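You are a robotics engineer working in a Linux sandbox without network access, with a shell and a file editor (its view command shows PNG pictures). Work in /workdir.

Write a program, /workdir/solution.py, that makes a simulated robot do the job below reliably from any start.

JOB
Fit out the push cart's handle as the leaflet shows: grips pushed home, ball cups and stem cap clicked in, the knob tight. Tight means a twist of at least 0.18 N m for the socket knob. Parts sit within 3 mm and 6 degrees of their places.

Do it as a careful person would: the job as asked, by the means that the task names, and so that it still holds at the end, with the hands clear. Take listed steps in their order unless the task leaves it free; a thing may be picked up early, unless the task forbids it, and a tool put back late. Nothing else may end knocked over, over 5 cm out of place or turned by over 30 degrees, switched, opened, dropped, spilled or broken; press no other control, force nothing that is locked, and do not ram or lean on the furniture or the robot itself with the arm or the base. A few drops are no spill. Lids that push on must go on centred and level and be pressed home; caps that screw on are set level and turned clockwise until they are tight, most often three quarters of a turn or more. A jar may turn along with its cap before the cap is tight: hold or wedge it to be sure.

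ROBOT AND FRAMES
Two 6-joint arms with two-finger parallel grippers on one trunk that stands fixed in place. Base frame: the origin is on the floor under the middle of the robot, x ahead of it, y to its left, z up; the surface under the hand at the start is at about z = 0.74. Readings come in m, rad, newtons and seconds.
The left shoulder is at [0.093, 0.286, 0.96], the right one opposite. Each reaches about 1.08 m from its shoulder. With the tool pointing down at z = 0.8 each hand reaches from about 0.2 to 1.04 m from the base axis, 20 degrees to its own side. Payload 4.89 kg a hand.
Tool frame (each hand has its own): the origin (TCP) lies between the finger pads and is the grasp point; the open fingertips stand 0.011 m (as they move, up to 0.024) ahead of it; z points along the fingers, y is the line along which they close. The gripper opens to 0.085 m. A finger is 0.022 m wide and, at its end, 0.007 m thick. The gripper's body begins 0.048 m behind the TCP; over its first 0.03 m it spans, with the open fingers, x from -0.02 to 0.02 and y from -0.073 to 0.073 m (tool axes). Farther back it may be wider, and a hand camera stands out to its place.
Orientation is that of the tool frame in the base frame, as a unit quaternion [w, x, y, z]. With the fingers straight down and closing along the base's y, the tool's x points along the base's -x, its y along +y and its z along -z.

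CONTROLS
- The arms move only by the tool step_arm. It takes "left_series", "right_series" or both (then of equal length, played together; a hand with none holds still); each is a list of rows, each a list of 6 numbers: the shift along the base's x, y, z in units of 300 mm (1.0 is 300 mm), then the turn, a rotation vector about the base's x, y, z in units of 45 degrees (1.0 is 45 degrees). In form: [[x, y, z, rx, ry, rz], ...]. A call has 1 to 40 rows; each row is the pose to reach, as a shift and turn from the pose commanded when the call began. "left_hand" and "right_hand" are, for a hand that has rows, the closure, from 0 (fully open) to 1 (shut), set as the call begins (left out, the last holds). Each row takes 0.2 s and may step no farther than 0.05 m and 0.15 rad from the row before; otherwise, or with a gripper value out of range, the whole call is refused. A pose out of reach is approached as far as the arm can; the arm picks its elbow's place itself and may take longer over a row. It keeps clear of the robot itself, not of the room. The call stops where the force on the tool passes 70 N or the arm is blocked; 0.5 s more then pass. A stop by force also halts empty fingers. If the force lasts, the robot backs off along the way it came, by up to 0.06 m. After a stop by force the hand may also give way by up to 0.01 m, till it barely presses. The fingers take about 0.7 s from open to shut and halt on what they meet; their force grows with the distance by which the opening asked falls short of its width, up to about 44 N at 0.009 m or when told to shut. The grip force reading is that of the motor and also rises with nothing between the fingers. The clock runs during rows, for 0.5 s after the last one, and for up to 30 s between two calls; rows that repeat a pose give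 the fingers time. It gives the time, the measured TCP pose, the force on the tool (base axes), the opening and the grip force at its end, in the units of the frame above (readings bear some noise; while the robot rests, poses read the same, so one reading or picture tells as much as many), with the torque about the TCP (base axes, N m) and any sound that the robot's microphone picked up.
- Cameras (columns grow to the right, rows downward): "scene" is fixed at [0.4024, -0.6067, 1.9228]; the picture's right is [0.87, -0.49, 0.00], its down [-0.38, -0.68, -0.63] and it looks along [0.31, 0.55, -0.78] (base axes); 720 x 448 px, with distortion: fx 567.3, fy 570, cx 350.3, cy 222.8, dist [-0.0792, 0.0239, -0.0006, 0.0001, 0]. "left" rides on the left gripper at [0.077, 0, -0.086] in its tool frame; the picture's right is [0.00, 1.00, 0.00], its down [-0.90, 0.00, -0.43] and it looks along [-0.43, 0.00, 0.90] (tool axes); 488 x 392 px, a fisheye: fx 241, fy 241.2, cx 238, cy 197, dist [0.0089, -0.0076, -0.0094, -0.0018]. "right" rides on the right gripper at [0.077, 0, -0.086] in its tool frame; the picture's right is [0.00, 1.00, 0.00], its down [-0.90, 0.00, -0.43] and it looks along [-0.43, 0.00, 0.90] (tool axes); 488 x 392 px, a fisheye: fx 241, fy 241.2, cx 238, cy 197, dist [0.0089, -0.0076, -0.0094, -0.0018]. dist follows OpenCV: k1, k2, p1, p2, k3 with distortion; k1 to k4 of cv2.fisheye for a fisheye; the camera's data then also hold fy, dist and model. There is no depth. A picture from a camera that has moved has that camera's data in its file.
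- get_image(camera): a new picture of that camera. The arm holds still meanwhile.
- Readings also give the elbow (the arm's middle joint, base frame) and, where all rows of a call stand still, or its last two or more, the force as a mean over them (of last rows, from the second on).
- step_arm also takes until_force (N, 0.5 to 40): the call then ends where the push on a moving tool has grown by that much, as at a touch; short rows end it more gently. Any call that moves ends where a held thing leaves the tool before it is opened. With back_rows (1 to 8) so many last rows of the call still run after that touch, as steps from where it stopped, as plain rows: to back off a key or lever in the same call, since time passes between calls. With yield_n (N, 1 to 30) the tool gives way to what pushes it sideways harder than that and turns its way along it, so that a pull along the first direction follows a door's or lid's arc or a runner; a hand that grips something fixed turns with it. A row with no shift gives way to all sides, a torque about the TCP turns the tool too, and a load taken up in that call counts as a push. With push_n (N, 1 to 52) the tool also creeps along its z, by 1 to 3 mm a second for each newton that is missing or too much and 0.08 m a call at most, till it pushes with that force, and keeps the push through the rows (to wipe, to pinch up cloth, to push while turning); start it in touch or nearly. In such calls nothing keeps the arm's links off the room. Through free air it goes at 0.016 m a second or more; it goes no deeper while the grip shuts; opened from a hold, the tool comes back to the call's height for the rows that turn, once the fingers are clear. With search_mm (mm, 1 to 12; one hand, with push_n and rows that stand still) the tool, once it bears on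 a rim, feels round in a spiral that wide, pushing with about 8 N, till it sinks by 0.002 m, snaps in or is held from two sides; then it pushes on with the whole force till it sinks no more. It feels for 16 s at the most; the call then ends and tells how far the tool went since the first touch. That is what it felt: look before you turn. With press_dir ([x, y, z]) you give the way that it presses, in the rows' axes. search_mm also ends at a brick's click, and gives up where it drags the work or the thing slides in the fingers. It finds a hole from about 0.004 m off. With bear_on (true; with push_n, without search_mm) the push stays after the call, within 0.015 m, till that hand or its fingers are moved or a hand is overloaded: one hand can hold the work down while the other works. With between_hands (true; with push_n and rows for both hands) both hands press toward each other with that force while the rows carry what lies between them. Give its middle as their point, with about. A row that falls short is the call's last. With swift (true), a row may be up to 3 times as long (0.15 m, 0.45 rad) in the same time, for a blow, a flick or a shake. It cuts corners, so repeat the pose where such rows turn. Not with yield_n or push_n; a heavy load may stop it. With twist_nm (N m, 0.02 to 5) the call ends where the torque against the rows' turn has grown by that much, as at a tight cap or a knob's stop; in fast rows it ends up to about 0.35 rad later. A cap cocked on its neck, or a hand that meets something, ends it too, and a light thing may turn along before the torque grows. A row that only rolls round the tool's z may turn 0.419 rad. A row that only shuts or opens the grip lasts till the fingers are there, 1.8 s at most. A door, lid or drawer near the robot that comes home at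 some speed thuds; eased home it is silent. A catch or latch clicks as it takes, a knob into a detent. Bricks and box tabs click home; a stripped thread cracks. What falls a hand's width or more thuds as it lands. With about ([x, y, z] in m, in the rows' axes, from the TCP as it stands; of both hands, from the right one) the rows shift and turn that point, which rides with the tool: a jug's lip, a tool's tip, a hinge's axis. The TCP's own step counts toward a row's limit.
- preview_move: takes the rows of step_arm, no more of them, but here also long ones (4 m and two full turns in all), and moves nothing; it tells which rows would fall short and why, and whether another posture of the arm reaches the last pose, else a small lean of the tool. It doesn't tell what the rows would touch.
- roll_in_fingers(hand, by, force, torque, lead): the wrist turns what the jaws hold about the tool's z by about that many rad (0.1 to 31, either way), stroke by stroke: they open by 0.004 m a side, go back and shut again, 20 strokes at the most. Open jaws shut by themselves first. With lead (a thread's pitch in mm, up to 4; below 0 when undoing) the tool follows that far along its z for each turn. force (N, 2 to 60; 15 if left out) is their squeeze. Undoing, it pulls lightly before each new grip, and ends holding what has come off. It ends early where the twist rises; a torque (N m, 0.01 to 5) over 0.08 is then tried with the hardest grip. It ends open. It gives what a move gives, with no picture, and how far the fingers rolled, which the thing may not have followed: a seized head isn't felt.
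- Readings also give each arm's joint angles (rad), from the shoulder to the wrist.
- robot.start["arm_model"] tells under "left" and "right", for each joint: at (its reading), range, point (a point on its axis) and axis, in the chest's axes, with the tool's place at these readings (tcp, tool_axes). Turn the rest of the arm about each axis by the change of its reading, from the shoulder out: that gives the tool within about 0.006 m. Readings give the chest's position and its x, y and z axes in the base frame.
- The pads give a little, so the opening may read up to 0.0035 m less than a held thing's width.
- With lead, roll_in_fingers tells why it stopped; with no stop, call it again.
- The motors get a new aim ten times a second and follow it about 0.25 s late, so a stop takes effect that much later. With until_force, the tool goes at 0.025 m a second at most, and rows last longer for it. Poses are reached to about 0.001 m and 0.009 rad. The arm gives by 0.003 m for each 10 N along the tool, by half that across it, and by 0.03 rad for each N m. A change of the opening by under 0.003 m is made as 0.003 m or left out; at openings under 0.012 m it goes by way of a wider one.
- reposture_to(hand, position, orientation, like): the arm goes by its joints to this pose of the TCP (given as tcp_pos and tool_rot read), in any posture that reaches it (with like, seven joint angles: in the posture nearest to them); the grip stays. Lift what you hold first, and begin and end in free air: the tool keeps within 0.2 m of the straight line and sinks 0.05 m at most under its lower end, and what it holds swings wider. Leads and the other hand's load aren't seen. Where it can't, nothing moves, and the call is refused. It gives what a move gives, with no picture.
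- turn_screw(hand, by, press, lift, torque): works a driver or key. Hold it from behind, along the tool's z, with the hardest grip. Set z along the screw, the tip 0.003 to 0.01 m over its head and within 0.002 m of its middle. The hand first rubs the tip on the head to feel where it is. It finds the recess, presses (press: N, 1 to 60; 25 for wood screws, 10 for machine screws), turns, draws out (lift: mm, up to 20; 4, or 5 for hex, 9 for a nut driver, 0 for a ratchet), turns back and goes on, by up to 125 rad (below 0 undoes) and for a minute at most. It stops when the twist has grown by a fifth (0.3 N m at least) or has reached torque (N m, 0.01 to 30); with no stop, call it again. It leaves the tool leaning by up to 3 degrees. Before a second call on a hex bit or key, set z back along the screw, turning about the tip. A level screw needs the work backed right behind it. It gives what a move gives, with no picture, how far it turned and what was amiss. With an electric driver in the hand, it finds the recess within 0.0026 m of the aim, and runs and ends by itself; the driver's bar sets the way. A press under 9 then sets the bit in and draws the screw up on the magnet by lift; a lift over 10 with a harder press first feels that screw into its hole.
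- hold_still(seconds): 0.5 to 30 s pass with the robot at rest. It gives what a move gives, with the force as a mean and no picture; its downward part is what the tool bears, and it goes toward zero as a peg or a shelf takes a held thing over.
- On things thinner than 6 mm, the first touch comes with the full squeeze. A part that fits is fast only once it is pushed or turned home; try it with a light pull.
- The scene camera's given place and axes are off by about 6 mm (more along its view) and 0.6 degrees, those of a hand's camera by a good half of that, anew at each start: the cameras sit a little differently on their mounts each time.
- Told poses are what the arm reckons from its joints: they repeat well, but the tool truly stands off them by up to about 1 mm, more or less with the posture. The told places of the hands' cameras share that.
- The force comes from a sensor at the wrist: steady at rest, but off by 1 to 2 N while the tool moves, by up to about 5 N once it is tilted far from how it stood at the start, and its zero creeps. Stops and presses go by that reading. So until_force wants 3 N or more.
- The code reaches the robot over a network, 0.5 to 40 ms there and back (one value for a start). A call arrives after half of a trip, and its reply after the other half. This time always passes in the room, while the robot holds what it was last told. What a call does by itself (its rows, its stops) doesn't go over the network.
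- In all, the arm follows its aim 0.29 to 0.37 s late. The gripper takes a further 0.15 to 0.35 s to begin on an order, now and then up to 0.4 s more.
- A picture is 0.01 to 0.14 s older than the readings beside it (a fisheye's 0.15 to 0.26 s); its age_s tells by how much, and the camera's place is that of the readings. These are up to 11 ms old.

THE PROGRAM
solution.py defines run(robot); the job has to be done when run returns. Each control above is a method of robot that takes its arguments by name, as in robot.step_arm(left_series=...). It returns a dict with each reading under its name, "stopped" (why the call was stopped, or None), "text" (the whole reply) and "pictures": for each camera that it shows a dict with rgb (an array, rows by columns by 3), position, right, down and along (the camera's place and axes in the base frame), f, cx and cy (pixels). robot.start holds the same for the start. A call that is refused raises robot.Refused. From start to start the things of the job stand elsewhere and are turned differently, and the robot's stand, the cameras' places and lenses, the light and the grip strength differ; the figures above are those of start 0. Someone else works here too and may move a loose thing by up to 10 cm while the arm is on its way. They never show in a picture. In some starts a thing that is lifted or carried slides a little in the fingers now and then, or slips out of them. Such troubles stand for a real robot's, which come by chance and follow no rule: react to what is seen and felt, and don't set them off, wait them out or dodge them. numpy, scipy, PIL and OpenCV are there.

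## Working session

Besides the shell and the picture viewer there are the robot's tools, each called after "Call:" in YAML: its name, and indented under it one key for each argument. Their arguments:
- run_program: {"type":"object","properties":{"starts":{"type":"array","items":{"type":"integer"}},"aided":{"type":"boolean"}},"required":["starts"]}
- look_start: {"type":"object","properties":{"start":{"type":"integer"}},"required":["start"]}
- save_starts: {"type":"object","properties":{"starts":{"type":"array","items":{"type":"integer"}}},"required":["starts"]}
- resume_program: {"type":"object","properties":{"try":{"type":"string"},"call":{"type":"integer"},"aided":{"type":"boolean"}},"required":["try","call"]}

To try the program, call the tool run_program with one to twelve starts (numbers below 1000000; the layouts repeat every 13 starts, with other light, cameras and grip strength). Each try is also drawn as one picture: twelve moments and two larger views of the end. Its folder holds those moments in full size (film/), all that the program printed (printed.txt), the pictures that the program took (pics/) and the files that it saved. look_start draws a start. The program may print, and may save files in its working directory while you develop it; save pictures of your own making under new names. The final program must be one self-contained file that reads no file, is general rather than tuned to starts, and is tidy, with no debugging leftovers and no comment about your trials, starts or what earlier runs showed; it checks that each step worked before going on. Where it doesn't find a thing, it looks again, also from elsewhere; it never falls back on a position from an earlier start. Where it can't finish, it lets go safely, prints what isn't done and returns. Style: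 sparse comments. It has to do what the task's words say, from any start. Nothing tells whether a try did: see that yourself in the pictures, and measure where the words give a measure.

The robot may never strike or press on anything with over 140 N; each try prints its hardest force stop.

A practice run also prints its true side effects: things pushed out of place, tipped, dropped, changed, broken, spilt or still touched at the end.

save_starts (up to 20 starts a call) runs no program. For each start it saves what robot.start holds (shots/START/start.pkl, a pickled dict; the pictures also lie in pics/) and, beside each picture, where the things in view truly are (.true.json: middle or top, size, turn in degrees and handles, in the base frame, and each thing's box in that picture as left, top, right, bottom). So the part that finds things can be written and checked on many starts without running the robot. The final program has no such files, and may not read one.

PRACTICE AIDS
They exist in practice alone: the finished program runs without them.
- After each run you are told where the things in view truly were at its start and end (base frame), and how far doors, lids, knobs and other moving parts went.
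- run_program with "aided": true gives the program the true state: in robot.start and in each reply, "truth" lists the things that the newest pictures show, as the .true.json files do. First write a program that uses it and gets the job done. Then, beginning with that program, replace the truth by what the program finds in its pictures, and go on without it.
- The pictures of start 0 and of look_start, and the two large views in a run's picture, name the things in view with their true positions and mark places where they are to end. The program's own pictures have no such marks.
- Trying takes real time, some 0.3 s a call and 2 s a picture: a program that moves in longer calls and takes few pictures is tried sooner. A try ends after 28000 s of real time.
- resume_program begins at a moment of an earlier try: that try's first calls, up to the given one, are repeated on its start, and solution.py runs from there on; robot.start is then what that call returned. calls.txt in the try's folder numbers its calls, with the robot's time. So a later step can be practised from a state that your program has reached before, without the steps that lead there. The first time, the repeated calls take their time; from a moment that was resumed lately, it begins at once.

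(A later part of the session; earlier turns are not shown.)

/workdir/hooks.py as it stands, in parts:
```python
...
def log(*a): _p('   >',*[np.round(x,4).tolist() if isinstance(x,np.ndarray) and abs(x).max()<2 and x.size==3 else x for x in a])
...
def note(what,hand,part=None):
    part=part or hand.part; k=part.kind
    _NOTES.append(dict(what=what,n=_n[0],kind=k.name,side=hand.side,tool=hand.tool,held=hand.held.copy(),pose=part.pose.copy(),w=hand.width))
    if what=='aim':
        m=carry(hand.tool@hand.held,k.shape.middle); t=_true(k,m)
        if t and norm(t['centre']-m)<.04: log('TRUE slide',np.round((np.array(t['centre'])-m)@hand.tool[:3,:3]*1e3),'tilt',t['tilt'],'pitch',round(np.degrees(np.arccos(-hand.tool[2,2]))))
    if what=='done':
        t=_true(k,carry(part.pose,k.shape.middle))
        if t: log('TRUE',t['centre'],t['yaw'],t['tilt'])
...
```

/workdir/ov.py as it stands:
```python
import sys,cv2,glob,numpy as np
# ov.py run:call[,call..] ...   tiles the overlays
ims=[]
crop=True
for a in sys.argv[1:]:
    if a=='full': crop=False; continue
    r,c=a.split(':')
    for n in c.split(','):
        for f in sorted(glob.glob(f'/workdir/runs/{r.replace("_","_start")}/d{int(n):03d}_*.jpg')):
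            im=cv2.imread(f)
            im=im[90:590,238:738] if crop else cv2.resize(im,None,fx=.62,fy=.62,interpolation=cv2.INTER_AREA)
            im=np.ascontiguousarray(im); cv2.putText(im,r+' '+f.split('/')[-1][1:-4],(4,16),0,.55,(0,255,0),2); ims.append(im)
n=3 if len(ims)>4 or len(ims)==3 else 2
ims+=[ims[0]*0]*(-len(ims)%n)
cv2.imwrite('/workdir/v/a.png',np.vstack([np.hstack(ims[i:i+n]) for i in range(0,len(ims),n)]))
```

```bash
cd /workdir && for s in 1 2 3 5 7; do echo "== $s"; awk '/STATE .* knob/{c=1} /STATE .* tube/{c=0} c==1' runs/009_start$s/log.txt | grep -vE "^[0-9]+ r 3  t|twist [0-9-]" | cut -c1-170 | awk '/first touch/{p=1} p' | head -40; done
```

```text
== 1
   > first touch True 7.49 [-0.63  0.92 -7.49  3.06 -7.49  6.79]
504 r 12 {push_n: 4, twist_nm: 0.1} t 806.7 [0.8545, -0.0419, 0.8419] F [-3.0, -5.8, 3.9] M [-0.02, 0.26, 0.03] w 0.0316 29.7
   > stroke 0 7.29 None
505 r 1 {right_hand: 0.53} t 808.3 [0.8545, -0.0419, 0.8418] F [0.0, -0.1, 0.3] M [-0.01, 0.02, 0.0] w 0.0396 0.1
506 r 10  t 810.9 [0.8564, -0.038, 0.841] F [-0.1, 0.1, 0.0] M [-0.06, -0.02, -0.01] w 0.0396 0.1
507 r 1 {right_hand: 1.0} t 812.3 [0.8554, -0.039, 0.841] F [-5.0, -3.0, 1.2] M [-0.09, 0.04, 0.0] w 0.0312 29.4
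508 r 12 {push_n: 4, twist_nm: 0.1} t 815.3 [0.856, -0.0404, 0.8409] F [-1.0, -0.9, 2.8] M [0.02, -0.05, 0.02] w 0.0312 29.4
   > stroke 1 6.29 None
509 r 1 {right_hand: 0.53} t 816.5 [0.8568, -0.04, 0.8393] F [-0.2, -0.3, -0.3] M [-0.01, -0.04, -0.02] w 0.0404 0.1
510 r 10  t 819.1 [0.8557, -0.0399, 0.8411] F [-0.1, -0.3, 0.3] M [0.0, 0.0, -0.01] w 0.0404 0.1
511 r 1 {right_hand: 1.0} t 820.3 [0.8556, -0.0399, 0.8414] F [-0.5, -0.4, 0.3] M [0.03, 0.0, -0.01] w 0.032 29.7
512 r 12 {push_n: 4, twist_nm: 0.1} t 823.3 [0.8554, -0.041, 0.841] F [-1.3, -0.3, 4.5] M [-0.02, 0.0, 0.01] w 0.032 29.3
   > stroke 2 6.38 None
513 r 1 {right_hand: 0.53} t 825.3 [0.8554, -0.041, 0.841] F [-0.1, -0.1, 0.2] M [-0.01, -0.02, -0.02] w 0.0396 0.2
514 r 10  t 827.9 [0.8554, -0.04, 0.8382] F [-0.3, -0.4, -0.3] M [0.03, -0.06, -0.01] w 0.0396 0.0
515 r 1 {right_hand: 1.0} t 829.1 [0.8557, -0.0398, 0.8384] F [1.1, 0.4, 0.2] M [0.05, -0.1, 0.0] w 0.0316 29.9
516 r 12 {push_n: 4, twist_nm: 0.1} t 832.2 [0.8555, -0.0409, 0.8381] F [-1.2, 0.5, 3.9] M [-0.25, -0.11, 0.01] w 0.0316 29.7
   > stroke 3 3.49 None
517 r 1 {right_hand: 0.53} t 833.8 [0.8554, -0.0408, 0.8382] F [-0.3, -0.1, 0.2] M [-0.03, -0.03, -0.02] w 0.0404 0.0
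518 r 10  t 836.4 [0.8556, -0.0409, 0.8358] F [-0.1, -0.2, 0.2] M [0.01, -0.01, -0.01] w 0.0404 0.1
519 r 1 {right_hand: 1.0} t 837.6 [0.8561, -0.0406, 0.836] F [2.2, 1.1, 0.6] M [-0.01, -0.07, 0.0] w 0.0316 29.8
520 r 12 {push_n: 4, twist_nm: 0.1} t 840.6 [0.855, -0.0417, 0.8357] F [-0.4, -2.4, 3.6] M [0.05, -0.06, 0.01] w 0.0316 30.1
   > stroke 4 1.09 None
521 r 1 {right_hand: 0.53} t 842.2 [0.855, -0.0417, 0.8357] F [-0.4, -0.3, 0.1] M [0.02, -0.08, 0.0] w 0.04 0.0
522 r 10  t 844.8 [0.8556, -0.0393, 0.8334] F [-0.3, -0.3, 0.1] M [0.02, -0.04, -0.03] w 0.04 0.1
523 r 1 {right_hand: 1.0} t 846.0 [0.8554, -0.0394, 0.8334] F [-1.3, -0.7, 0.5] M [0.01, -0.02, -0.03] w 0.0316 29.9
524 r 12 {push_n: 4, twist_nm: 0.1} t 851.4 [0.8559, -0.0405, 0.8328] F [-1.4, -0.7, 4.7] M [0.03, 0.09, 0.04] w 0.0316 29.6
   > stroke 5 -1.81 None
525 r 1 {right_hand: 0.53} t 853.0 [0.8559, -0.0405, 0.8329] F [-0.1, -0.3, 0.0] M [0.01, -0.01, 0.01] w 0.04 0.0
526 r 10  t 855.6 [0.8557, -0.0403, 0.8305] F [-0.2, -0.4, -0.1] M [0.03, -0.04, 0.0] w 0.04 0.0
527 r 1 {right_hand: 1.0} t 857.0 [0.8558, -0.0402, 0.8306] F [0.6, 0.1, 0.0] M [0.01, -0.02, 0.0] w 0.0312 30.2
528 r 12 {push_n: 4, twist_nm: 0.1} t 860.0 [0.8552, -0.0414, 0.8302] F [-1.1, -0.5, 3.9] M [0.04, 0.04, 0.02] w 0.0312 29.5
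   > stroke 6 -4.41 None
529 r 1 {right_hand: 0.53} t 861.6 [0.8552, -0.0414, 0.8302] F [0.0, -0.4, 0.0] M [0.02, -0.01, 0.0] w 0.04 0.0
530 r 10  t 864.2 [0.8558, -0.04, 0.8287] F [-0.2, -0.1, 0.0] M [-0.01, -0.03, -0.01] w 0.04 0.0
531 r 1 {right_hand: 1.0} t 865.4 [0.8557, -0.04, 0.8288] F [-0.7, -0.1, 0.2] M [-0.03, -0.04, 0.0] w 0.0316 29.6
532 r 12 {push_n: 4, twist_nm: 0.1} t 868.4 [0.8552, -0.0412, 0.8286] F [-2.1, -1.0, 3.5] M [-0.02, 0.01, 0.03] w 0.0316 29.3
   > stroke 7 -6.01 None
533 r 1 {right_hand: 0.53} t 869.5 [0.8564, -0.0409, 0.8265] F [-0.1, -0.2, 0.0] M [-0.01, -0.01, 0.0] w 0.04 0.1
534 r 10  t 872.1 [0.8556, -0.0401, 0.8283] F [-0.4, -0.1, 0.0] M [-0.02, -0.07, -0.02] w 0.04 0.0
== 2
   > first touch True 7.91 [-0.12  0.75 -7.91  0.96 -0.16  3.2 ]
308 r 12 {push_n: 4, twist_nm: 0.1} t 553.0 [0.8562, -0.0413, 0.841] F [-2.5, -4.4, 3.1] M [0.04, -0.01, 0.05] w 0.0314 43.3
   > stroke 0 7.41 None
309 r 1 {right_hand: 0.53} t 554.7 [0.8561, -0.0413, 0.841] F [-0.5, -0.2, -0.4] M [0.02, -0.09, 0.02] w 0.0403 0.1
310 r 10  t 557.4 [0.8566, -0.0378, 0.8384] F [-0.7, -0.2, -1.0] M [0.01, -0.11, 0.01] w 0.0403 0.2
311 r 1 {right_hand: 1.0} t 558.9 [0.8554, -0.0386, 0.839] F [-4.5, -2.3, 0.6] M [-0.02, 0.04, -0.01] w 0.0314 42.5
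312 r 12 {push_n: 4, twist_nm: 0.1} t 562.0 [0.857, -0.0402, 0.8388] F [-4.0, 0.1, 4.1] M [-0.04, 0.19, 0.03] w 0.0314 42.9
   > stroke 1 5.21 None
313 r 1 {right_hand: 0.53} t 563.7 [0.857, -0.0402, 0.8389] F [-0.4, -0.3, -1.2] M [0.03, -0.04, -0.01] w 0.04 0.1
314 r 10  t 566.4 [0.8568, -0.0396, 0.836] F [-0.4, -0.1, -0.5] M [0.02, -0.06, 0.01] w 0.04 0.0
315 r 1 {right_hand: 1.0} t 567.9 [0.8563, -0.0401, 0.8361] F [-1.7, -2.8, 0.2] M [-0.01, 0.01, 0.03] w 0.0311 43.0
316 r 12 {push_n: 4, twist_nm: 0.1} t 570.9 [0.8558, -0.0415, 0.8358] F [-3.7, -4.1, 4.9] M [-0.02, 0.08, 0.05] w 0.0311 43.0
   > stroke 2 2.2 None
317 r 1 {right_hand: 0.53} t 572.8 [0.8558, -0.0415, 0.8358] F [0.0, -0.1, -0.3] M [0.01, 0.01, 0.02] w 0.04 0.0
318 r 10  t 575.5 [0.8569, -0.038, 0.8335] F [0.1, -0.4, -0.9] M [0.06, 0.0, 0.01] w 0.04 0.1
319 r 1 {right_hand: 1.0} t 577.2 [0.8555, -0.0387, 0.8341] F [-5.6, -2.8, 1.1] M [0.0, 0.11, -0.01] w 0.0314 42.6
320 r 12 {push_n: 4, twist_nm: 0.1} t 581.1 [0.8569, -0.0401, 0.8337] F [-1.2, -1.2, 2.5] M [-0.02, 0.07, 0.03] w 0.0314 43.5
   > stroke 3 0.11 None
321 r 1 {right_hand: 0.53} t 582.8 [0.8569, -0.0401, 0.8337] F [-0.4, -0.2, -0.1] M [0.02, -0.08, 0.01] w 0.04 0.0
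322 r 10  t 585.5 [0.8571, -0.0398, 0.8317] F [-0.2, -0.3, -0.9] M [0.04, -0.05, 0.0] w 0.04 0.0
323 r 1 {right_hand: 1.0} t 587.0 [0.856, -0.0399, 0.8319] F [-3.6, -1.3, 0.2] M [0.0, 0.03, 0.01] w 0.0311 42.6
324 r 12 {push_n: 4, twist_nm: 0.1} t 590.0 [0.8559, -0.0412, 0.8316] F [-4.7, -2.9, 6.1] M [-0.13, 0.23, 0.05] w 0.0311 42.6
   > stroke 4 -2.0 None
325 r 1 {right_hand: 0.53} t 591.8 [0.8558, -0.0412, 0.8316] F [-0.1, 0.1, -0.6] M [-0.02, 0.01, 0.01] w 0.0396 0.0
326 r 10  t 594.4 [0.8577, -0.0384, 0.8292] F [0.0, -0.3, -1.1] M [0.04, 0.0, -0.01] w 0.0396 0.0
327 r 1 {right_hand: 1.0} t 595.9 [0.8558, -0.0395, 0.8296] F [-6.5, -4.0, 1.3] M [-0.02, 0.14, 0.0] w 0.0314 42.6
328 r 12 {push_n: 4, twist_nm: 0.1} t 600.2 [0.8561, -0.041, 0.8295] F [-8.6, -2.4, 4.0] M [0.04, 0.17, 0.04] w 0.0314 42.9
   > stroke 5 -4.09 None
329 r 1 {right_hand: 0.53} t 601.9 [0.856, -0.0411, 0.8295] F [-0.4, 0.4, -1.4] M [-0.06, -0.05, 0.01] w 0.04 0.0
330 r 10  t 604.6 [0.8582, -0.0386, 0.8274] F [-0.3, 0.1, -0.9] M [-0.02, -0.04, 0.01] w 0.04 0.1
331 r 1 {right_hand: 1.0} t 606.1 [0.8556, -0.0391, 0.828] F [-9.5, -3.3, 1.1] M [-0.07, 0.08, -0.02] w 0.0314 42.7
332 r 12 {push_n: 4, twist_nm: 0.1} t 609.5 [0.8565, -0.0406, 0.8277] F [-10.1, -1.8, 2.9] M [-0.04, 0.15, 0.02] w 0.0314 42.6
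   > stroke 6 -5.89 None
333 r 1 {right_hand: 0.53} t 611.2 [0.8564, -0.0406, 0.8278] F [0.2, -0.1, -0.7] M [0.02, 0.0, -0.01] w 0.04 0.1
334 r 10  t 613.9 [0.8583, -0.0389, 0.8252] F [-3.7, -0.3, -0.9] M [0.0, 0.04, -0.05] w 0.0403 1.6
335 r 1 {right_hand: 1.0} t 615.4 [0.8548, -0.0412, 0.8263] F [-16.3, -8.6, 3.2] M [0.03, -0.09, -0.02] w 0.0314 42.5
336 r 12 {push_n: 4, twist_nm: 0.1} t 619.7 [0.8546, -0.0394, 0.8261] F [-24.9, -7.9, 4.6] M [0.2, 0.3, -0.01] w 0.0311 42.7
   > stroke 7 -7.49 None
337 r 1 {right_hand: 0.53} t 621.8 [0.8546, -0.0394, 0.8262] F [0.3, -0.5, -0.5] M [0.06, 0.0, 0.01] w 0.0396 0.1
338 r 10  t 624.5 [0.8603, -0.0378, 0.8246] F [-5.4, 0.2, -1.0] M [0.02, -0.1, -0.03] w 0.04 2.0
== 3
   > first touch True 7.35 [-0.71  0.77 -7.35 -3.01 -3.07 -1.8 ]
330 r 12 {push_n: 4, twist_nm: 0.1} t 566.0 [0.8556, -0.0412, 0.8414] F [3.1, -4.8, 3.6] M [-0.11, 0.04, 0.02] w 0.0317 26.7
   > stroke 0 6.95 None
331 r 1 {right_hand: 0.53} t 567.7 [0.8557, -0.0412, 0.8414] F [0.2, 0.3, 0.1] M [-0.06, 0.06, 0.0] w 0.0397 0.0
332 r 10  t 570.4 [0.8551, -0.0369, 0.8392] F [0.2, 0.2, -0.1] M [-0.04, 0.06, 0.0] w 0.0397 0.0
333 r 1 {right_hand: 1.0} t 571.6 [0.8546, -0.0375, 0.8393] F [-2.0, -1.3, 0.4] M [-0.13, 0.13, -0.01] w 0.0317 26.5
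334 r 12 {push_n: 4, twist_nm: 0.1} t 575.0 [0.8577, -0.0392, 0.8388] F [5.8, 1.1, 4.3] M [-0.06, 0.18, 0.03] w 0.0317 26.7
   > stroke 1 4.35 None
335 r 1 {right_hand: 0.53} t 576.7 [0.8577, -0.0392, 0.8388] F [0.4, 0.4, -0.5] M [-0.07, 0.08, 0.0] w 0.0403 0.0
336 r 10  t 579.4 [0.854, -0.039, 0.8361] F [0.6, -0.1, -0.8] M [0.0, 0.1, 0.0] w 0.0403 0.1
337 r 1 {right_hand: 1.0} t 580.6 [0.855, -0.0388, 0.8362] F [3.7, 2.7, -0.3] M [-0.08, -0.02, 0.0] w 0.0317 27.2
338 r 12 {push_n: 4, twist_nm: 0.1} t 584.9 [0.8568, -0.0399, 0.8359] F [7.0, 1.0, 3.7] M [-0.25, 0.01, 0.04] w 0.0317 27.1
   > stroke 2 1.45 None
339 r 1 {right_hand: 0.53} t 586.5 [0.8568, -0.0398, 0.836] F [0.3, 0.6, -0.5] M [-0.09, 0.05, 0.0] w 0.0403 0.0
340 r 10  t 589.2 [0.8529, -0.0393, 0.8327] F [0.6, 0.0, -0.4] M [-0.01, 0.1, 0.0] w 0.0403 0.0
341 r 1 {right_hand: 1.0} t 590.6 [0.8547, -0.0381, 0.8329] F [6.0, 3.7, -0.4] M [0.03, -0.18, -0.01] w 0.0317 27.1
342 r 12 {push_n: 4, twist_nm: 0.1} t 594.5 [0.8567, -0.0399, 0.8326] F [10.6, 4.4, 2.6] M [-0.29, -0.15, 0.02] w 0.0317 27.1
   > stroke 3 -1.85 None
343 r 1 {right_hand: 0.53} t 596.1 [0.8567, -0.0398, 0.8326] F [1.0, 0.5, 0.0] M [-0.07, 0.16, -0.01] w 0.04 0.1
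344 r 10  t 598.8 [0.8528, -0.0405, 0.829] F [0.7, 0.3, -0.4] M [-0.05, 0.12, 0.0] w 0.04 0.2
345 r 1 {right_hand: 1.0} t 600.0 [0.8553, -0.0389, 0.8296] F [7.4, 4.6, -0.3] M [0.09, 0.05, -0.02] w 0.0317 27.0
346 r 12 {push_n: 4, twist_nm: 0.1} t 603.9 [0.8566, -0.0402, 0.8291] F [10.4, 4.5, 3.0] M [-0.04, -0.06, 0.02] w 0.0317 27.2
   > stroke 4 -5.35 None
347 r 1 {right_hand: 0.53} t 605.5 [0.8566, -0.0401, 0.8291] F [0.6, 0.3, 0.0] M [-0.06, 0.11, -0.01] w 0.04 0.0
348 r 10  t 608.2 [0.8524, -0.0408, 0.8255] F [0.4, 0.1, -0.4] M [-0.02, 0.07, -0.01] w 0.04 0.0
349 r 1 {right_hand: 1.0} t 609.4 [0.8553, -0.0391, 0.8263] F [13.9, 7.0, -0.5] M [0.04, 0.05, 0.0] w 0.0317 27.2
350 r 12 {push_n: 4, twist_nm: 0.1} t 613.7 [0.8564, -0.0403, 0.8262] F [14.0, 4.0, 3.9] M [-0.33, -0.12, 0.01] w 0.0317 26.9
   > stroke 5 -8.25 None
351 r 1 {right_hand: 0.53} t 615.1 [0.8564, -0.0402, 0.8261] F [0.7, 0.3, -0.5] M [-0.04, 0.11, -0.01] w 0.04 0.0
352 r 10  t 617.8 [0.8514, -0.0402, 0.8227] F [-0.3, 0.2, -0.1] M [0.02, 0.15, -0.03] w 0.0403 0.3
353 r 1 {right_hand: 1.0} t 619.0 [0.8548, -0.0382, 0.8251] F [15.6, 8.6, 1.0] M [-0.04, 0.2, -0.03] w 0.0312 26.8
354 r 12 {push_n: 4, twist_nm: 0.1} t 619.8 [0.855, -0.0382, 0.8252] F [1.1, 1.1, -0.3] M [-0.07, 0.04, -0.02] w 0.0312 26.7
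   | stopped in row 2 (right hand): the torque grew by the amount asked
   > stroke 6 -9.24 stopped in row 2 (right hand): the torque grew by the amount asked; the commanded pose is now the measured one
369 r 1 {right_hand: 0.56} t 639.0 [0.8559, -0.0381, 0.8251] F [0.3, -0.2, -0.6] M [0.02, 0.05, -0.01] w 0.0381 0.0
370 r 6  t 640.8 [0.8545, -0.0384, 0.8704] F [0.7, 0.2, -0.7] M [-0.03, 0.12, -0.02] w 0.0381 0.2
371 look right
   > seated [-0.21 -0.8   0.02  4.67 -2.47 -0.  ] 0.42
== 5
   > first touch True 5.53 [-0.03 -0.28 -5.52  1.51  1.12  0.21]
444 r 12 {push_n: 4, twist_nm: 0.1} t 767.1 [0.8567, -0.039, 0.8419] F [-0.5, -0.6, 4.6] M [0.04, -0.07, 0.0] w 0.0315 30.6
   > stroke 0 5.61 None
445 r 1 {right_hand: 0.53} t 769.4 [0.8566, -0.039, 0.8419] F [-0.6, -0.4, 0.0] M [0.05, -0.08, 0.01] w 0.0395 0.1
446 r 10  t 772.0 [0.8555, -0.0377, 0.8412] F [0.8, -0.8, 1.5] M [0.16, -0.12, -0.05] w 0.0395 0.7
447 r 1 {right_hand: 1.0} t 773.5 [0.855, -0.0374, 0.8402] F [-0.5, -0.3, -0.1] M [0.04, -0.06, -0.01] w 0.0 24.7
448 r 12 {push_n: 4, twist_nm: 0.1} t 776.6 [0.8562, -0.0389, 0.833] F [-0.5, -1.5, 4.4] M [0.0, -0.03, 0.02] w 0.0 25.1
   > stroke 1 -3.29 None
449 r 1 {right_hand: 0.53} t 778.6 [0.8562, -0.0389, 0.833] F [-0.5, -0.4, 0.0] M [0.06, -0.08, 0.0] w 0.0399 0.1
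450 r 10  t 781.3 [0.8549, -0.0374, 0.8304] F [-0.3, -0.4, -0.3] M [0.08, -0.06, -0.01] w 0.0399 0.0
451 r 1 {right_hand: 1.0} t 782.8 [0.8538, -0.0379, 0.8302] F [-5.4, -3.2, 0.7] M [0.02, 0.07, -0.01] w 0.0076 30.8
452 r 12 {push_n: 4, twist_nm: 0.1} t 783.6 [0.8538, -0.0379, 0.8305] F [-0.8, -1.0, 0.9] M [0.02, 0.04, -0.13] w 0.0072 30.9
   | stopped in row 2 (right hand): the torque grew by the amount asked
   > stroke 2 -5.77 stopped in row 2 (right hand): the torque grew by the amount asked; the commanded pose is now the measured one
   | stopped in row 3 (right hand): the held thing left the tool
   > TROUBLE the part left the fingers
457 r 13 {right_hand: 0.0} t 792.2 [0.8607, -0.0402, 0.9495] F [-0.4, -0.2, -0.4] M [0.04, -0.04, -0.02] w 0.0851 0.1
458 look right
459 r 12 {right_hand: 0.0} t 795.3 [0.8611, -0.0403, 0.9503] F [-0.4, -0.4, -0.2] M [0.04, -0.05, -0.04] w 0.0851 0.0
460 look right
461 r 10  t 798.2 [0.6201, -0.38, 1.0001] F [-0.7, -0.5, 0.0] M [0.07, -0.1, -0.01] w 0.0851 0.1
462 l 5 {left_hand: 0.0} t 799.9 [0.7203, 0.4197, 0.9595] F [-0.4, -0.3, -0.4] M [0.02, -0.08, 0.01] w 0.0851 0.1
463 look left
464 l 6 {left_hand: 0.0} t 801.9 [0.8997, 0.4193, 0.9602] F [-0.6, 0.7, 0.0] M [-0.09, -0.08, -0.05] w 0.0851 0.0
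465 look left
466 l 9 {left_hand: 0.0} t 804.4 [0.7205, 0.1788, 0.9599] F [-0.2, 0.1, -0.5] M [-0.04, -0.06, 0.01] w 0.0851 0.0
467 look left
468 l 7 {left_hand: 0.0} t 806.5 [0.9003, 0.1793, 0.9601] F [-0.6, 0.6, -0.4] M [-0.08, -0.1, -0.05] w 0.0851 0.1
469 look left
470 l 9  t 809.1 [0.6206, 0.4598, 1.0001] F [-0.2, 0.6, 0.3] M [-0.09, -0.04, -0.02] w 0.0851 0.1
471 r 11 {right_hand: 0.0} t 812.0 [0.7208, -0.0198, 0.96] F [-0.5, -0.8, 0.1] M [0.1, -0.1, 0.0] w 0.0851 0.0
472 look right
473 r 6 {right_hand: 0.0} t 813.9 [0.9002, -0.0203, 0.9605] F [0.6, -0.4, -0.7] M [0.05, 0.06, 0.01] w 0.0851 0.1
474 look right
475 r 9 {right_hand: 0.0} t 816.5 [0.7207, -0.2399, 0.9604] F [-0.6, -0.1, 0.0] M [0.02, -0.09, 0.01] w 0.0851 0.0
476 look right
477 r 6 {right_hand: 0.0} t 818.4 [0.9006, -0.2397, 0.96] F [1.0, -0.9, -0.8] M [0.12, 0.08, 0.02] w 0.0851 0.2
478 look right
   > TROUBLE the knob was not found
   > GAVE UP
== 7
   > first touch True 5.63 [ 0.89 -0.84 -5.63 -0.85  3.62  1.16]
377 r 12 {push_n: 4, twist_nm: 0.1} t 672.1 [0.8551, -0.0409, 0.8402] F [3.3, 4.1, 4.1] M [-0.3, -0.09, 0.05] w 0.0316 25.6
   > stroke 0 5.25 None
378 r 1 {right_hand: 0.53} t 673.8 [0.8551, -0.0408, 0.8402] F [0.4, 0.9, 0.0] M [-0.14, 0.03, 0.03] w 0.0396 0.0
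379 r 10  t 676.5 [0.8556, -0.0416, 0.8378] F [0.1, 0.4, 0.2] M [-0.06, 0.0, 0.01] w 0.0396 0.1
380 r 1 {right_hand: 1.0} t 677.8 [0.8562, -0.0413, 0.8379] F [3.0, 1.8, -0.1] M [-0.05, -0.09, 0.02] w 0.0316 25.7
381 r 12 {push_n: 4, twist_nm: 0.1} t 681.3 [0.8539, -0.042, 0.8376] F [2.2, -1.7, 2.4] M [-0.18, -0.08, 0.02] w 0.0316 26.0
   > stroke 1 2.63 None
382 r 1 {right_hand: 0.53} t 682.6 [0.8535, -0.0416, 0.8351] F [0.1, 0.7, -0.1] M [-0.1, 0.02, 0.01] w 0.0399 0.0
383 r 10  t 685.4 [0.8561, -0.0406, 0.8376] F [0.2, 0.6, 0.1] M [-0.12, 0.01, 0.01] w 0.0399 0.2
384 r 1 {right_hand: 1.0} t 686.9 [0.856, -0.0406, 0.8378] F [-0.2, 0.6, 0.3] M [-0.13, 0.01, 0.01] w 0.0316 25.9
385 r 12 {push_n: 4, twist_nm: 0.1} t 691.2 [0.8547, -0.0416, 0.8374] F [3.2, 1.4, 3.3] M [-0.08, 0.01, 0.05] w 0.0316 25.8
   > stroke 2 2.44 None
386 r 1 {right_hand: 0.53} t 692.9 [0.8547, -0.0416, 0.8375] F [0.2, 0.7, 0.4] M [-0.11, 0.03, 0.01] w 0.0405 0.2
387 r 10  t 695.6 [0.8552, -0.0394, 0.835] F [0.1, 0.5, 0.4] M [-0.1, 0.0, 0.02] w 0.0405 0.0
388 r 1 {right_hand: 1.0} t 697.1 [0.8555, -0.0393, 0.8351] F [1.4, 0.7, 0.9] M [-0.03, -0.04, 0.01] w 0.0316 26.0
389 r 12 {push_n: 4, twist_nm: 0.1} t 700.6 [0.855, -0.041, 0.8348] F [5.7, 2.9, 4.6] M [0.08, -0.06, 0.04] w 0.0316 25.8
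   > stroke 3 -0.16 None
390 r 1 {right_hand: 0.53} t 702.3 [0.855, -0.0409, 0.8348] F [-0.3, 0.5, 0.3] M [-0.08, -0.04, 0.01] w 0.0405 0.2
391 r 10  t 705.0 [0.8546, -0.0413, 0.8322] F [0.2, 0.5, 0.4] M [-0.08, 0.03, 0.01] w 0.0405 0.0
392 r 1 {right_hand: 1.0} t 706.5 [0.856, -0.0405, 0.8326] F [4.7, 2.7, 0.2] M [-0.07, -0.07, 0.01] w 0.0313 25.8
393 r 12 {push_n: 4, twist_nm: 0.1} t 709.6 [0.8544, -0.0418, 0.8323] F [5.6, 3.6, 2.9] M [-0.19, -0.15, 0.04] w 0.0313 26.1
   > stroke 4 -2.66 None
394 r 1 {right_hand: 0.53} t 711.2 [0.8544, -0.0417, 0.8323] F [-0.2, 0.4, 0.5] M [-0.07, -0.04, 0.02] w 0.0399 0.1
395 r 10  t 713.9 [0.8545, -0.0408, 0.8297] F [-0.1, 0.5, 0.1] M [-0.08, -0.02, 0.01] w 0.0399 0.0
396 r 1 {right_hand: 1.0} t 715.2 [0.8558, -0.0402, 0.8298] F [4.4, 2.4, 0.1] M [-0.01, -0.12, 0.01] w 0.0316 25.8
397 r 12 {push_n: 4, twist_nm: 0.1} t 719.1 [0.8548, -0.0415, 0.8296] F [7.4, 5.4, 3.1] M [-0.11, -0.31, 0.04] w 0.0316 26.1
   > stroke 5 -5.36 None
398 r 1 {right_hand: 0.53} t 720.8 [0.8547, -0.0414, 0.8296] F [-0.4, 0.5, 0.0] M [-0.1, -0.07, 0.02] w 0.0399 0.0
399 r 10  t 723.5 [0.8537, -0.0417, 0.8263] F [-0.1, 0.5, 0.1] M [-0.08, -0.03, 0.01] w 0.0399 0.1
400 r 1 {right_hand: 1.0} t 725.0 [0.8561, -0.0406, 0.827] F [8.0, 4.2, 0.5] M [-0.02, -0.1, 0.02] w 0.0313 25.6
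401 r 12 {push_n: 4, twist_nm: 0.1} t 728.1 [0.8545, -0.042, 0.8265] F [10.8, 4.5, 3.0] M [-0.06, -0.15, 0.03] w 0.0313 26.0
   > stroke 6 -8.45 None
402 r 1 {right_hand: 0.53} t 729.9 [0.8545, -0.0419, 0.8265] F [0.3, 0.4, -0.1] M [-0.08, 0.04, 0.02] w 0.0399 0.0
403 r 10  t 732.5 [0.8533, -0.0408, 0.8238] F [-0.4, 0.9, 0.0] M [-0.14, -0.05, 0.01] w 0.0399 0.1
404 r 1 {right_hand: 1.0} t 734.1 [0.8556, -0.0399, 0.8249] F [8.9, 5.2, 0.7] M [-0.18, 0.02, -0.01] w 0.0316 25.9
405 r 12 {push_n: 4, twist_nm: 0.1} t 735.0 [0.8557, -0.0399, 0.8249] F [0.6, 1.8, 0.1] M [-0.09, -0.1, -0.04] w 0.0316 26.0
   | stopped in row 3 (right hand): the torque grew by the amount asked
   > stroke 7 -10.07 stopped in row 3 (right hand): the torque grew by the amount asked; the commanded pose is now the measured one
420 r 1 {right_hand: 0.56} t 754.6 [0.8557, -0.0403, 0.8249] F [0.0, 0.2, 0.5] M [-0.03, -0.01, 0.02] w 0.0381 0.0
```

View /workdir/runs/009_start2/film.png

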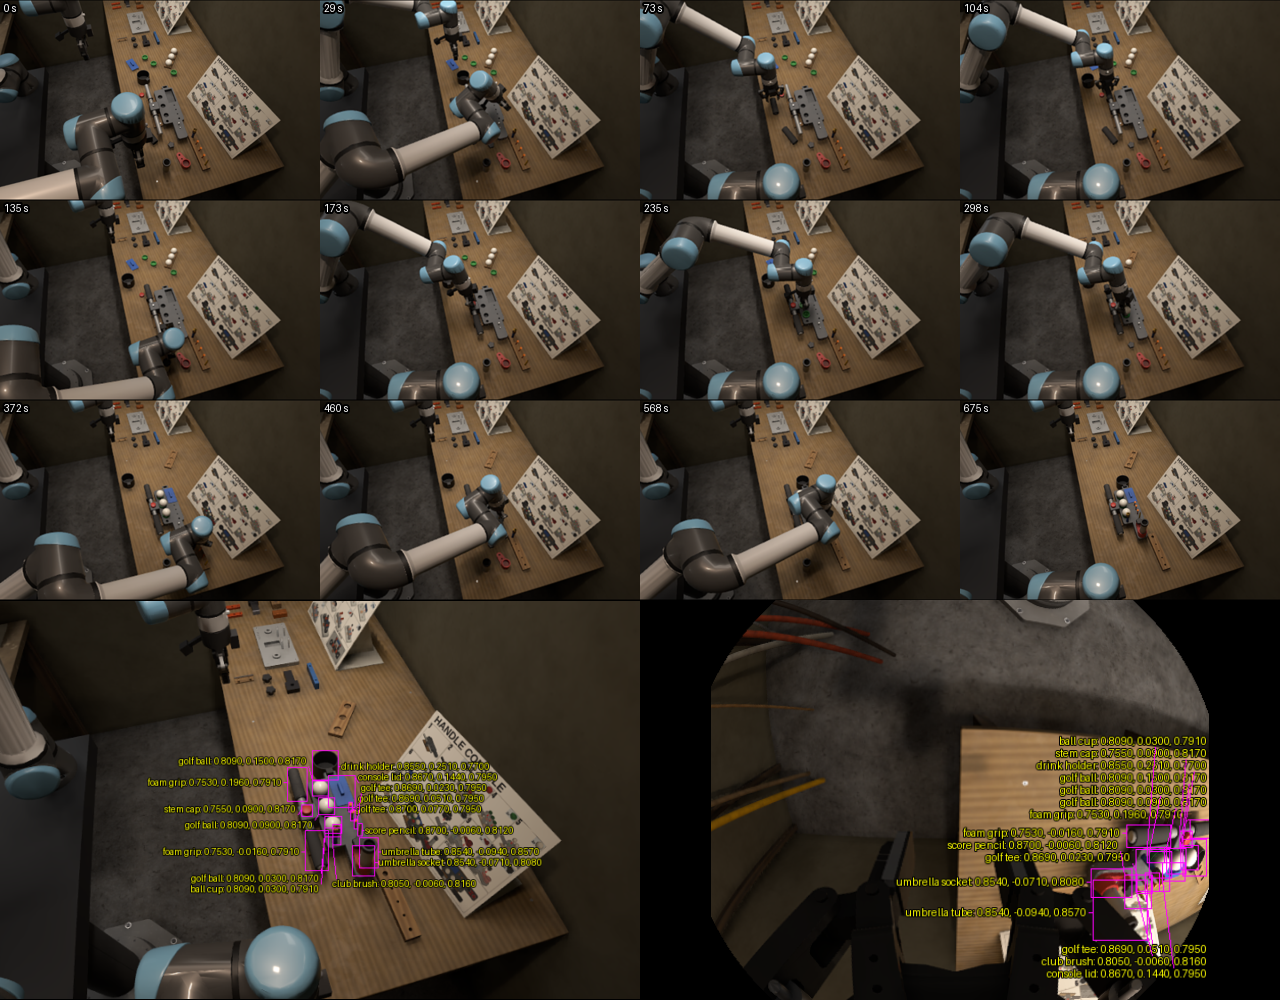

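```bash
cd /workdir && for s in 0 1 2 3 5 7; do ls runs/009_start$s/d*_done.jpg | tail -2 | tr '\n' ' '; echo; done; grep -B6 -m3 "fell short" runs/009_start5/log.txt | cut -c1-200; grep -B8 -m1 "not caught" runs/009_start1/log.txt | cut -c1-200
```

```text
runs/009_start0/d320_done.jpg runs/009_start0/d335_done.jpg 
runs/009_start1/d565_done.jpg runs/009_start1/d578_done.jpg 
runs/009_start2/d357_done.jpg runs/009_start2/d372_done.jpg 
runs/009_start3/d371_done.jpg runs/009_start3/d384_done.jpg 
runs/009_start5/d420_done.jpg runs/009_start5/d494_done.jpg 
runs/009_start7/d422_done.jpg runs/009_start7/d435_done.jpg 
   > first touch True 1.35 [-0.27 -0.02 -1.35  3.48 -2.18 -4.22]
86 l 8 {push_n: 28} t 163.6 [0.8096, 0.0294, 0.8137] F [-6.1, 4.8, 28.9] M [0.17, 0.06, -0.04] w 0.0388 30.9
   | heard: snap
   > pressed -0.54 1
87 l 1 {left_hand: 0.46} t 166.4 [0.8096, 0.0294, 0.8137] F [-0.7, 0.2, -0.1] M [-0.03, -0.11, -0.01] w 0.046 0.1
88 l 6  t 168.3 [0.8088, 0.0291, 0.8428] F [-1.3, 0.4, -1.2] M [-0.08, -0.19, -0.02] w 0.046 0.0
   > TROUBLE the left arm did not arrive: it fell short
--
   > first touch True 3.6 [-0.33  0.13 -3.59  1.67  6.78  4.35]
101 l 8 {push_n: 28} t 188.5 [0.8097, 0.0294, 0.8134] F [-9.0, 4.7, 29.8] M [-0.06, 0.15, 0.0] w 0.0388 30.6
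   | heard: snap
   > pressed -0.7 1
102 l 1 {left_hand: 0.46} t 190.6 [0.8098, 0.0294, 0.8135] F [-0.7, 0.2, -0.6] M [-0.06, -0.11, -0.01] w 0.046 0.1
103 l 6  t 192.5 [0.8096, 0.0301, 0.8429] F [-0.6, -0.3, -1.8] M [0.01, -0.08, -0.02] w 0.046 0.1
   > TROUBLE the left arm did not arrive: it fell short
--
   > searched 0.17 [-0.32  0.76 -0.16 -6.76 16.29 -2.8 ]
117 l 8 {push_n: 28} t 214.8 [0.8101, 0.0292, 0.8135] F [-7.6, 4.0, 27.4] M [-0.03, 0.15, -0.01] w 0.0388 31.2
   | heard: snap
   > pressed -1.33 1
118 l 1 {left_hand: 0.46} t 217.4 [0.8101, 0.0292, 0.8136] F [-0.1, 0.0, -0.6] M [-0.01, -0.01, 0.0] w 0.046 0.1
119 l 6  t 219.3 [0.8103, 0.029, 0.8436] F [-0.3, 0.2, -0.6] M [-0.04, -0.04, -0.01] w 0.046 0.2
   > TROUBLE the left arm did not arrive: it fell short
180 l 6 {left_hand: 0.35} t 323.6 [0.8106, 0.0908, 0.8441] F [0.1, 0.2, -0.7] M [-0.02, 0.03, 0.0] w 0.056 0.0
181 look left
   > sighted ball cup [ 0.06 -0.54  0.    0.    0.    0.  ] 0.88
182 l 1  t 324.5 [0.8111, 0.0897, 0.8376] F [0.3, 0.4, 0.5] M [-0.01, 0.05, 0.01] w 0.056 0.1
183 l 3 {until_force: 6} t 325.7 [0.8112, 0.0897, 0.8299] F [0.2, 0.3, 0.5] M [-0.01, -0.01, 0.03] w 0.0564 0.3
   | stopped in row 2 (left hand): touch
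184 l 1 {left_hand: 0.35} t 326.5 [0.8111, 0.0896, 0.83] F [0.0, 0.5, 0.0] M [-0.01, -0.02, 0.03] w 0.056 0.1
185 l 1  t 327.3 [0.8098, 0.0896, 0.8377] F [-0.1, 0.0, -0.5] M [0.04, -0.02, -0.01] w 0.056 0.1
   > TROUBLE the ball cup was not caught
```

```bash
cd /workdir && grep -E "stroke" runs/009_start1/log.txt | tail -3 | cut -c1-100; python3 ov.py 009_0:296,320 009_1:565 009_2:357 009_3:371 009_7:422
```

```text
   > stroke 9 -8.81 None
   > stroke 10 -8.81 None
   > stroke 11 -9.11 stopped in row 3 (right hand): the torque grew by the amount asked; the command
```

View /workdir/v/a.png

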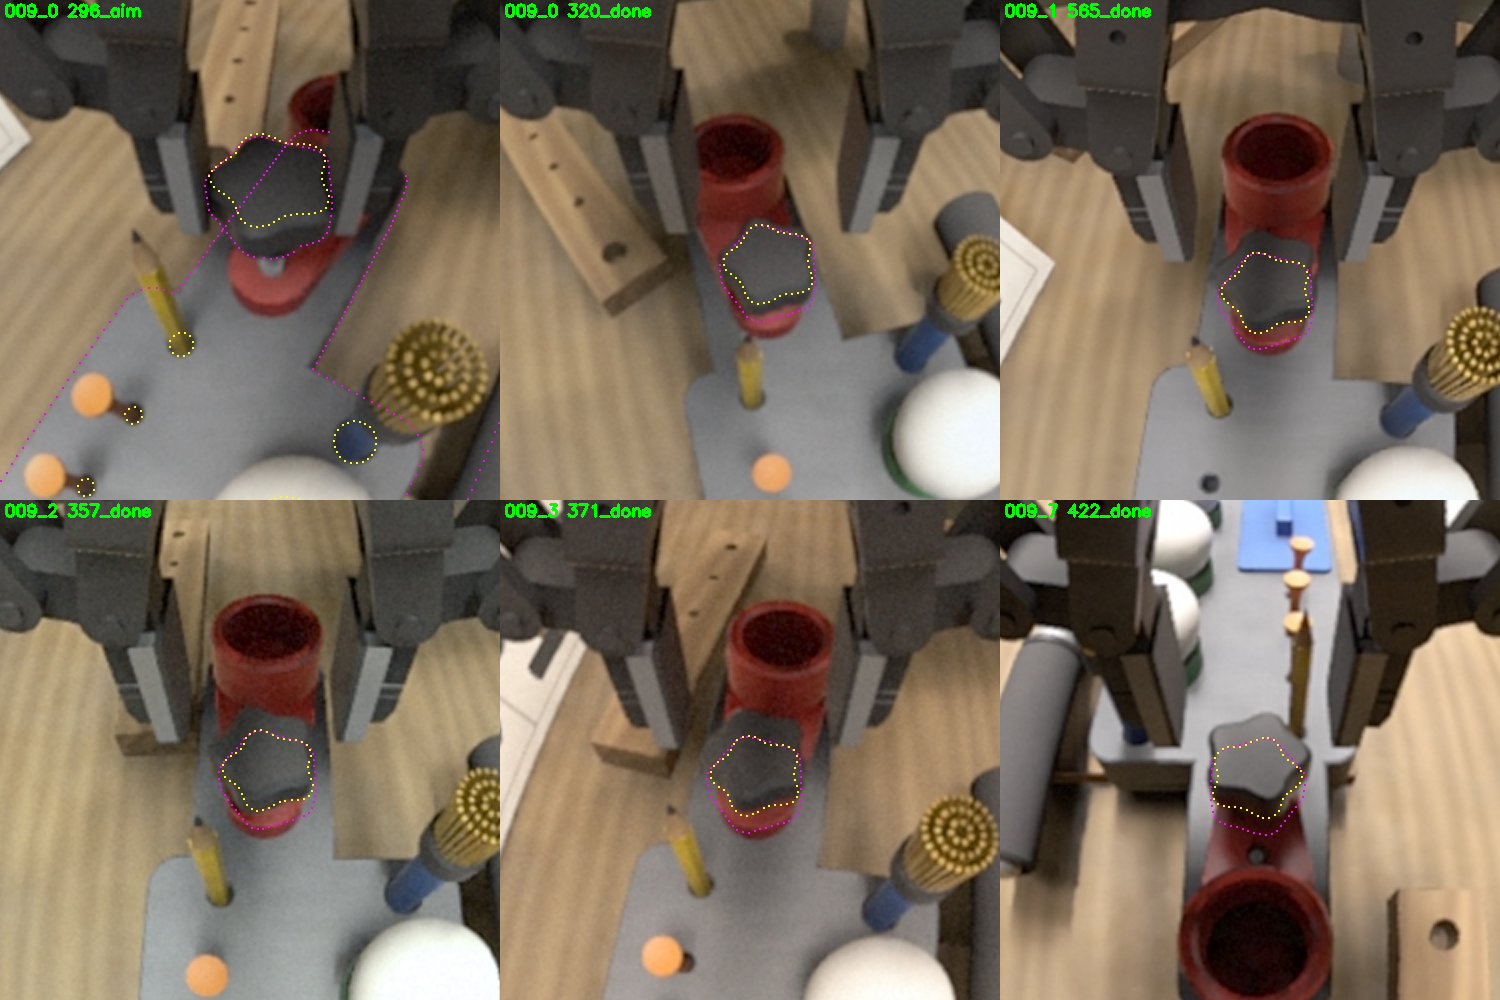

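```bash
cd /workdir && awk '/STATE .* knob/{c=1} /first touch/{if(c)exit} c==1' runs/009_start5/log.txt | cut -c1-170; for s in 1 2 3 7; do awk '/STATE .* knob/{c=1} /first touch/{if(c)exit} c==1' runs/009_start$s/log.txt | grep -E "held|console|sighted|grasp miss"; done; ls runs/009_start5/d4[2-6]*
```

```text
STATE 420 knob
   > ===== knob right 15.0 0.91
421 r 23 {right_hand: 0.44} t 730.5 [0.7417, -0.2124, 0.8031] F [-0.6, -0.4, 0.1] M [0.06, -0.08, 0.01] w 0.0479 0.0
422 look right
   > sighted knob [ -0.32   0.02  -0.01   0.     0.   -10.33] 0.82
423 r 1  t 731.5 [0.7412, -0.2117, 0.7968] F [-0.6, -0.3, 0.1] M [0.05, -0.09, 0.0] w 0.0479 0.2
424 r 3 {until_force: 6} t 733.2 [0.7407, -0.2123, 0.7731] F [-0.3, -0.3, 0.3] M [0.04, -0.03, -0.01] w 0.0479 0.0
425 r 1 {right_hand: 1.0} t 735.2 [0.7407, -0.2123, 0.773] F [-0.6, -0.4, 0.3] M [0.05, -0.08, -0.01] w 0.0312 30.9
   > grasp miss [ 0.48  0.35 -0.26 -0.47 -2.85  3.67] 0.0312
426 r 3  t 736.5 [0.7409, -0.2121, 0.7973] F [-0.3, -0.4, -0.7] M [0.07, -0.03, -0.02] w 0.0312 31.1
427 r 24  t 740.7 [0.7885, -0.1406, 0.9052] F [-0.7, -0.3, 0.3] M [0.05, -0.11, -0.02] w 0.0 24.0
   | heard: thud
   | stopped in row 16 (right hand): the held thing left the tool
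   > TROUBLE the part left the fingers
428 r 4 {right_hand: 0.0} t 742.2 [0.8084, -0.1388, 0.9495] F [-0.6, -0.6, 0.0] M [0.08, -0.1, -0.01] w 0.0847 0.0
429 look right
430 r 12 {right_hand: 0.0} t 745.4 [0.8081, -0.1399, 0.9499] F [-0.1, -0.2, 0.1] M [0.04, -0.03, -0.01] w 0.0847 0.1
431 look right
   > refound knob [0.7729, -0.1517, 0.74]
   > ===== knob right 15.0 0.53
432 r 9 {right_hand: 0.44} t 748.3 [0.7731, -0.1499, 0.8032] F [-0.6, -0.4, 0.3] M [0.06, -0.08, 0.02] w 0.0479 0.1
433 look right
   > sighted knob [-0.41  0.01 -0.01  0.    0.   16.39] 0.7
434 r 1  t 749.3 [0.7723, -0.1504, 0.7966] F [-0.4, 0.0, 0.3] M [-0.02, -0.06, 0.0] w 0.0479 0.0
435 r 3 {until_force: 6} t 750.9 [0.7727, -0.1503, 0.7727] F [0.0, -0.3, 0.0] M [0.05, -0.01, -0.01] w 0.0479 0.0
436 r 1 {right_hand: 1.0} t 753.1 [0.7728, -0.1503, 0.7727] F [-0.3, -0.4, 0.2] M [0.07, -0.05, 0.0] w 0.0319 30.4
   > grasp miss [-0.2  -0.06  0.12 -3.4  -1.39 -3.32] 0.0319
437 r 3  t 754.4 [0.7725, -0.1503, 0.7967] F [-0.5, -0.5, -0.5] M [0.06, -0.08, -0.03] w 0.0319 31.0
438 r 21  t 759.7 [0.8561, -0.0395, 0.8546] F [-0.1, -0.6, -0.1] M [0.09, -0.01, 0.02] w 0.0319 30.6
439 look right
   > held [-2.05  0.59  3.27 -0.04  1.3   0.07] 0.78
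   > console [ 0.29  0.59 -0.09  0.    0.    0.  ] 0.64
440 r 2  t 761.0 [0.8549, -0.0378, 0.8485] F [-0.3, -0.6, 0.2] M [0.08, -0.05, -0.01] w 0.0319 30.7
441 r 1  t 761.9 [0.8547, -0.0371, 0.8472] F [-0.5, -0.7, 0.2] M [0.1, -0.09, 0.03] w 0.0319 30.6
442 r 1  t 762.8 [0.855, -0.0382, 0.8483] F [-0.3, -0.4, 0.1] M [0.05, -0.05, 0.02] w 0.0319 30.8
443 r 4 {until_force: 4} t 764.0 [0.8547, -0.0373, 0.8418] F [-0.3, -0.2, 1.1] M [0.03, -0.05, 0.0] w 0.0319 29.9
   | stopped in row 4 (right hand): touch
   > sighted knob [  0.44   0.71  -0.     0.     0.   -15.84] 0.7
   > grasp miss [-0.13  0.01 -0.34 -6.2   5.89  5.58] 0.0316
   > held [ 0.17  0.66  0.04  0.23  0.12 -0.49] 0.7
   > console [ 0.11  0.23 -0.13  0.    0.    0.  ] 0.7
   > sighted knob [ 0.43  0.17 -0.02  0.    0.   -1.82] 0.71
   > grasp miss [ 0.3  -0.14 -0.26  4.85  4.12 -1.4 ] 0.0314
   > held [-0.11 -0.19 -0.01 -0.3   0.03  0.11] 0.57
   > console [-0.02 -0.01 -0.13  0.    0.    0.  ] 0.68
   > sighted knob [ -0.25   0.36   0.    -0.    -0.   -16.31] 0.81
   > grasp miss [-0.11  0.95  0.08  5.34  1.6  -0.18] 0.0317
   > held [0.13 0.66 0.04 0.37 0.14 0.05] 0.63
   > console [ 0.24  0.3  -0.11  0.    0.    0.  ] 0.65
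   > sighted knob [-0.24  0.37 -0.02  0.    0.   -5.9 ] 0.6
   > grasp miss [ 0.22 -0.29  0.27 -3.12 -0.65 -3.29] 0.0316
   > held [-1.89  0.26  2.19  0.33  1.45 -0.62] 0.79
   > console [-0.21  0.18 -0.    0.    0.    0.  ] 0.58
runs/009_start5/d420_done.jpg
runs/009_start5/d422_take.jpg
runs/009_start5/d433_take.jpg
runs/009_start5/d439_aim.jpg
```

```bash
cd /workdir && ls runs/009_start7/d3[67]*; python3 - <<'E'
import cv2,glob,numpy as np
fs=['009_start5/d439_aim','009_start0/d296_aim']+[glob.glob(f'/workdir/runs/009_start{s}/d{n}*_aim.jpg')[0][14:-4] for s,n in ((7,37),(2,30))]
ims=[]
for f in fs:
    im=cv2.imread('/workdir/runs/'+f+'.jpg')[170:420,380:630]
    im=cv2.resize(im,None,fx=2,fy=2,interpolation=cv2.INTER_CUBIC); cv2.putText(im,f,(4,16),0,.55,(0,255,0),2); ims.append(im)
cv2.imwrite('/workdir/v/a.png',np.vstack([np.hstack(ims[:2]),np.hstack(ims[2:])]))
E
```

```text
runs/009_start7/d364_done.jpg
runs/009_start7/d366_take.jpg
runs/009_start7/d372_aim.jpg
```

View /workdir/v/a.png

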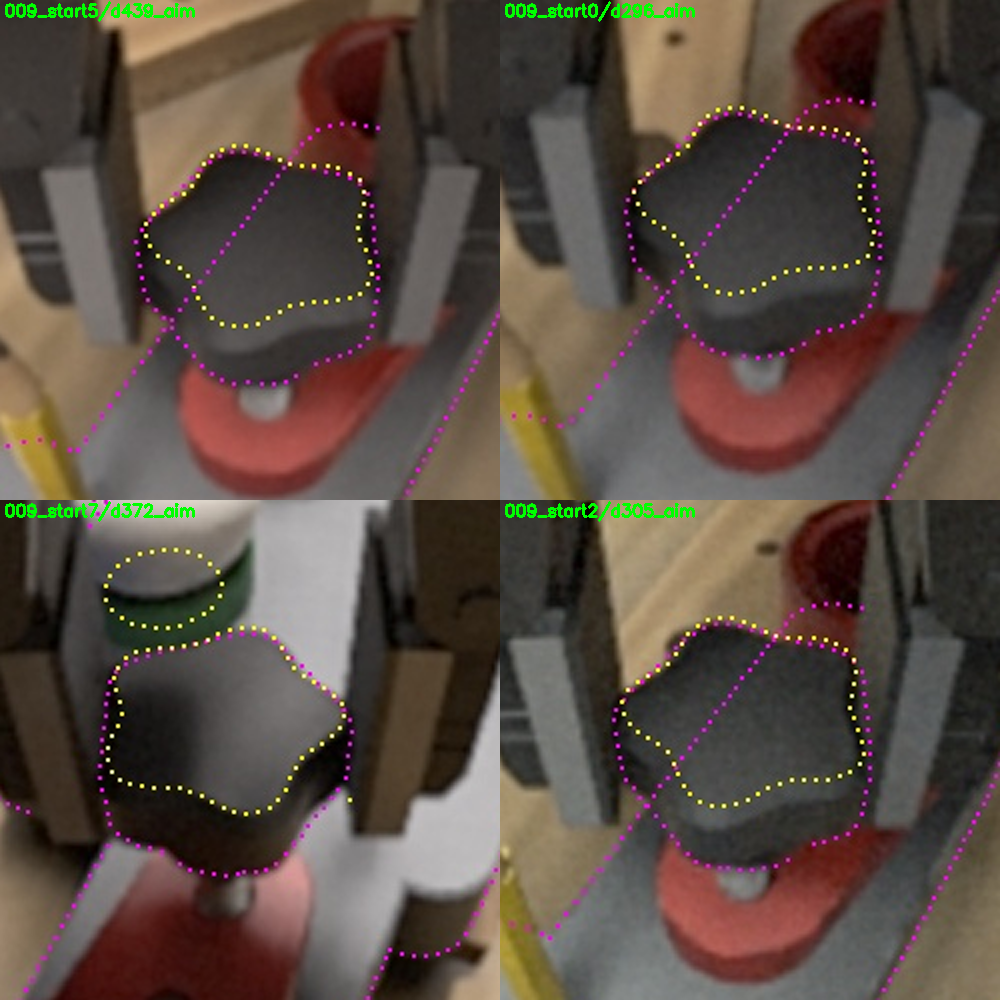

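```bash
cd /workdir && python3 - <<'E'
import re,glob,pickle,numpy as np
from dev import *
import importlib.util
for d in sorted(glob.glob('/workdir/runs/009_start*')):
    L=open(d+'/log.txt').read().split('\n'); kind=None; held=None;n=None
    for l in L:
        m=re.match(r'^(\d+) ',l)
        if m: n=m.group(1)
        if '=====' in l: kind=l.split('=====')[1][:22]
        if l.startswith('   > held'): held=l[10:]
        if 'TRUE slide' in l:
            v=np.array(eval(l[l.index('['):l.index(']')+1])); h=np.array(held[1:held.index(']')].split(),float); sup=float(held.split(']')[1])
            if abs(v).max()>1.5 or abs(h[:3]).max()>1.6 or sup<0.55: print(d[-7:],n,kind,'fit',h[:3],np.round(h[3:]/17.45),sup,'| true-prior',l[16:])
        if 'left the tool' in l: print(d[-7:],n,kind,'DROP')
E
```

```text
_start0 32  foam grip left 12.1 0 fit [-2.01 -0.35 -0.41] [-0.  0.  0.] 0.84 | true-prior [0.0, 0.0, -0.0] tilt 1 pitch 0Traceback (most recent call last):
  File "<stdin>", line 12, in <module>
  File "<string>", line 1
    [ 3. -1.  0.]
      ^^^^^^^^^^
SyntaxError: invalid syntax. Perhaps you forgot a comma?
```

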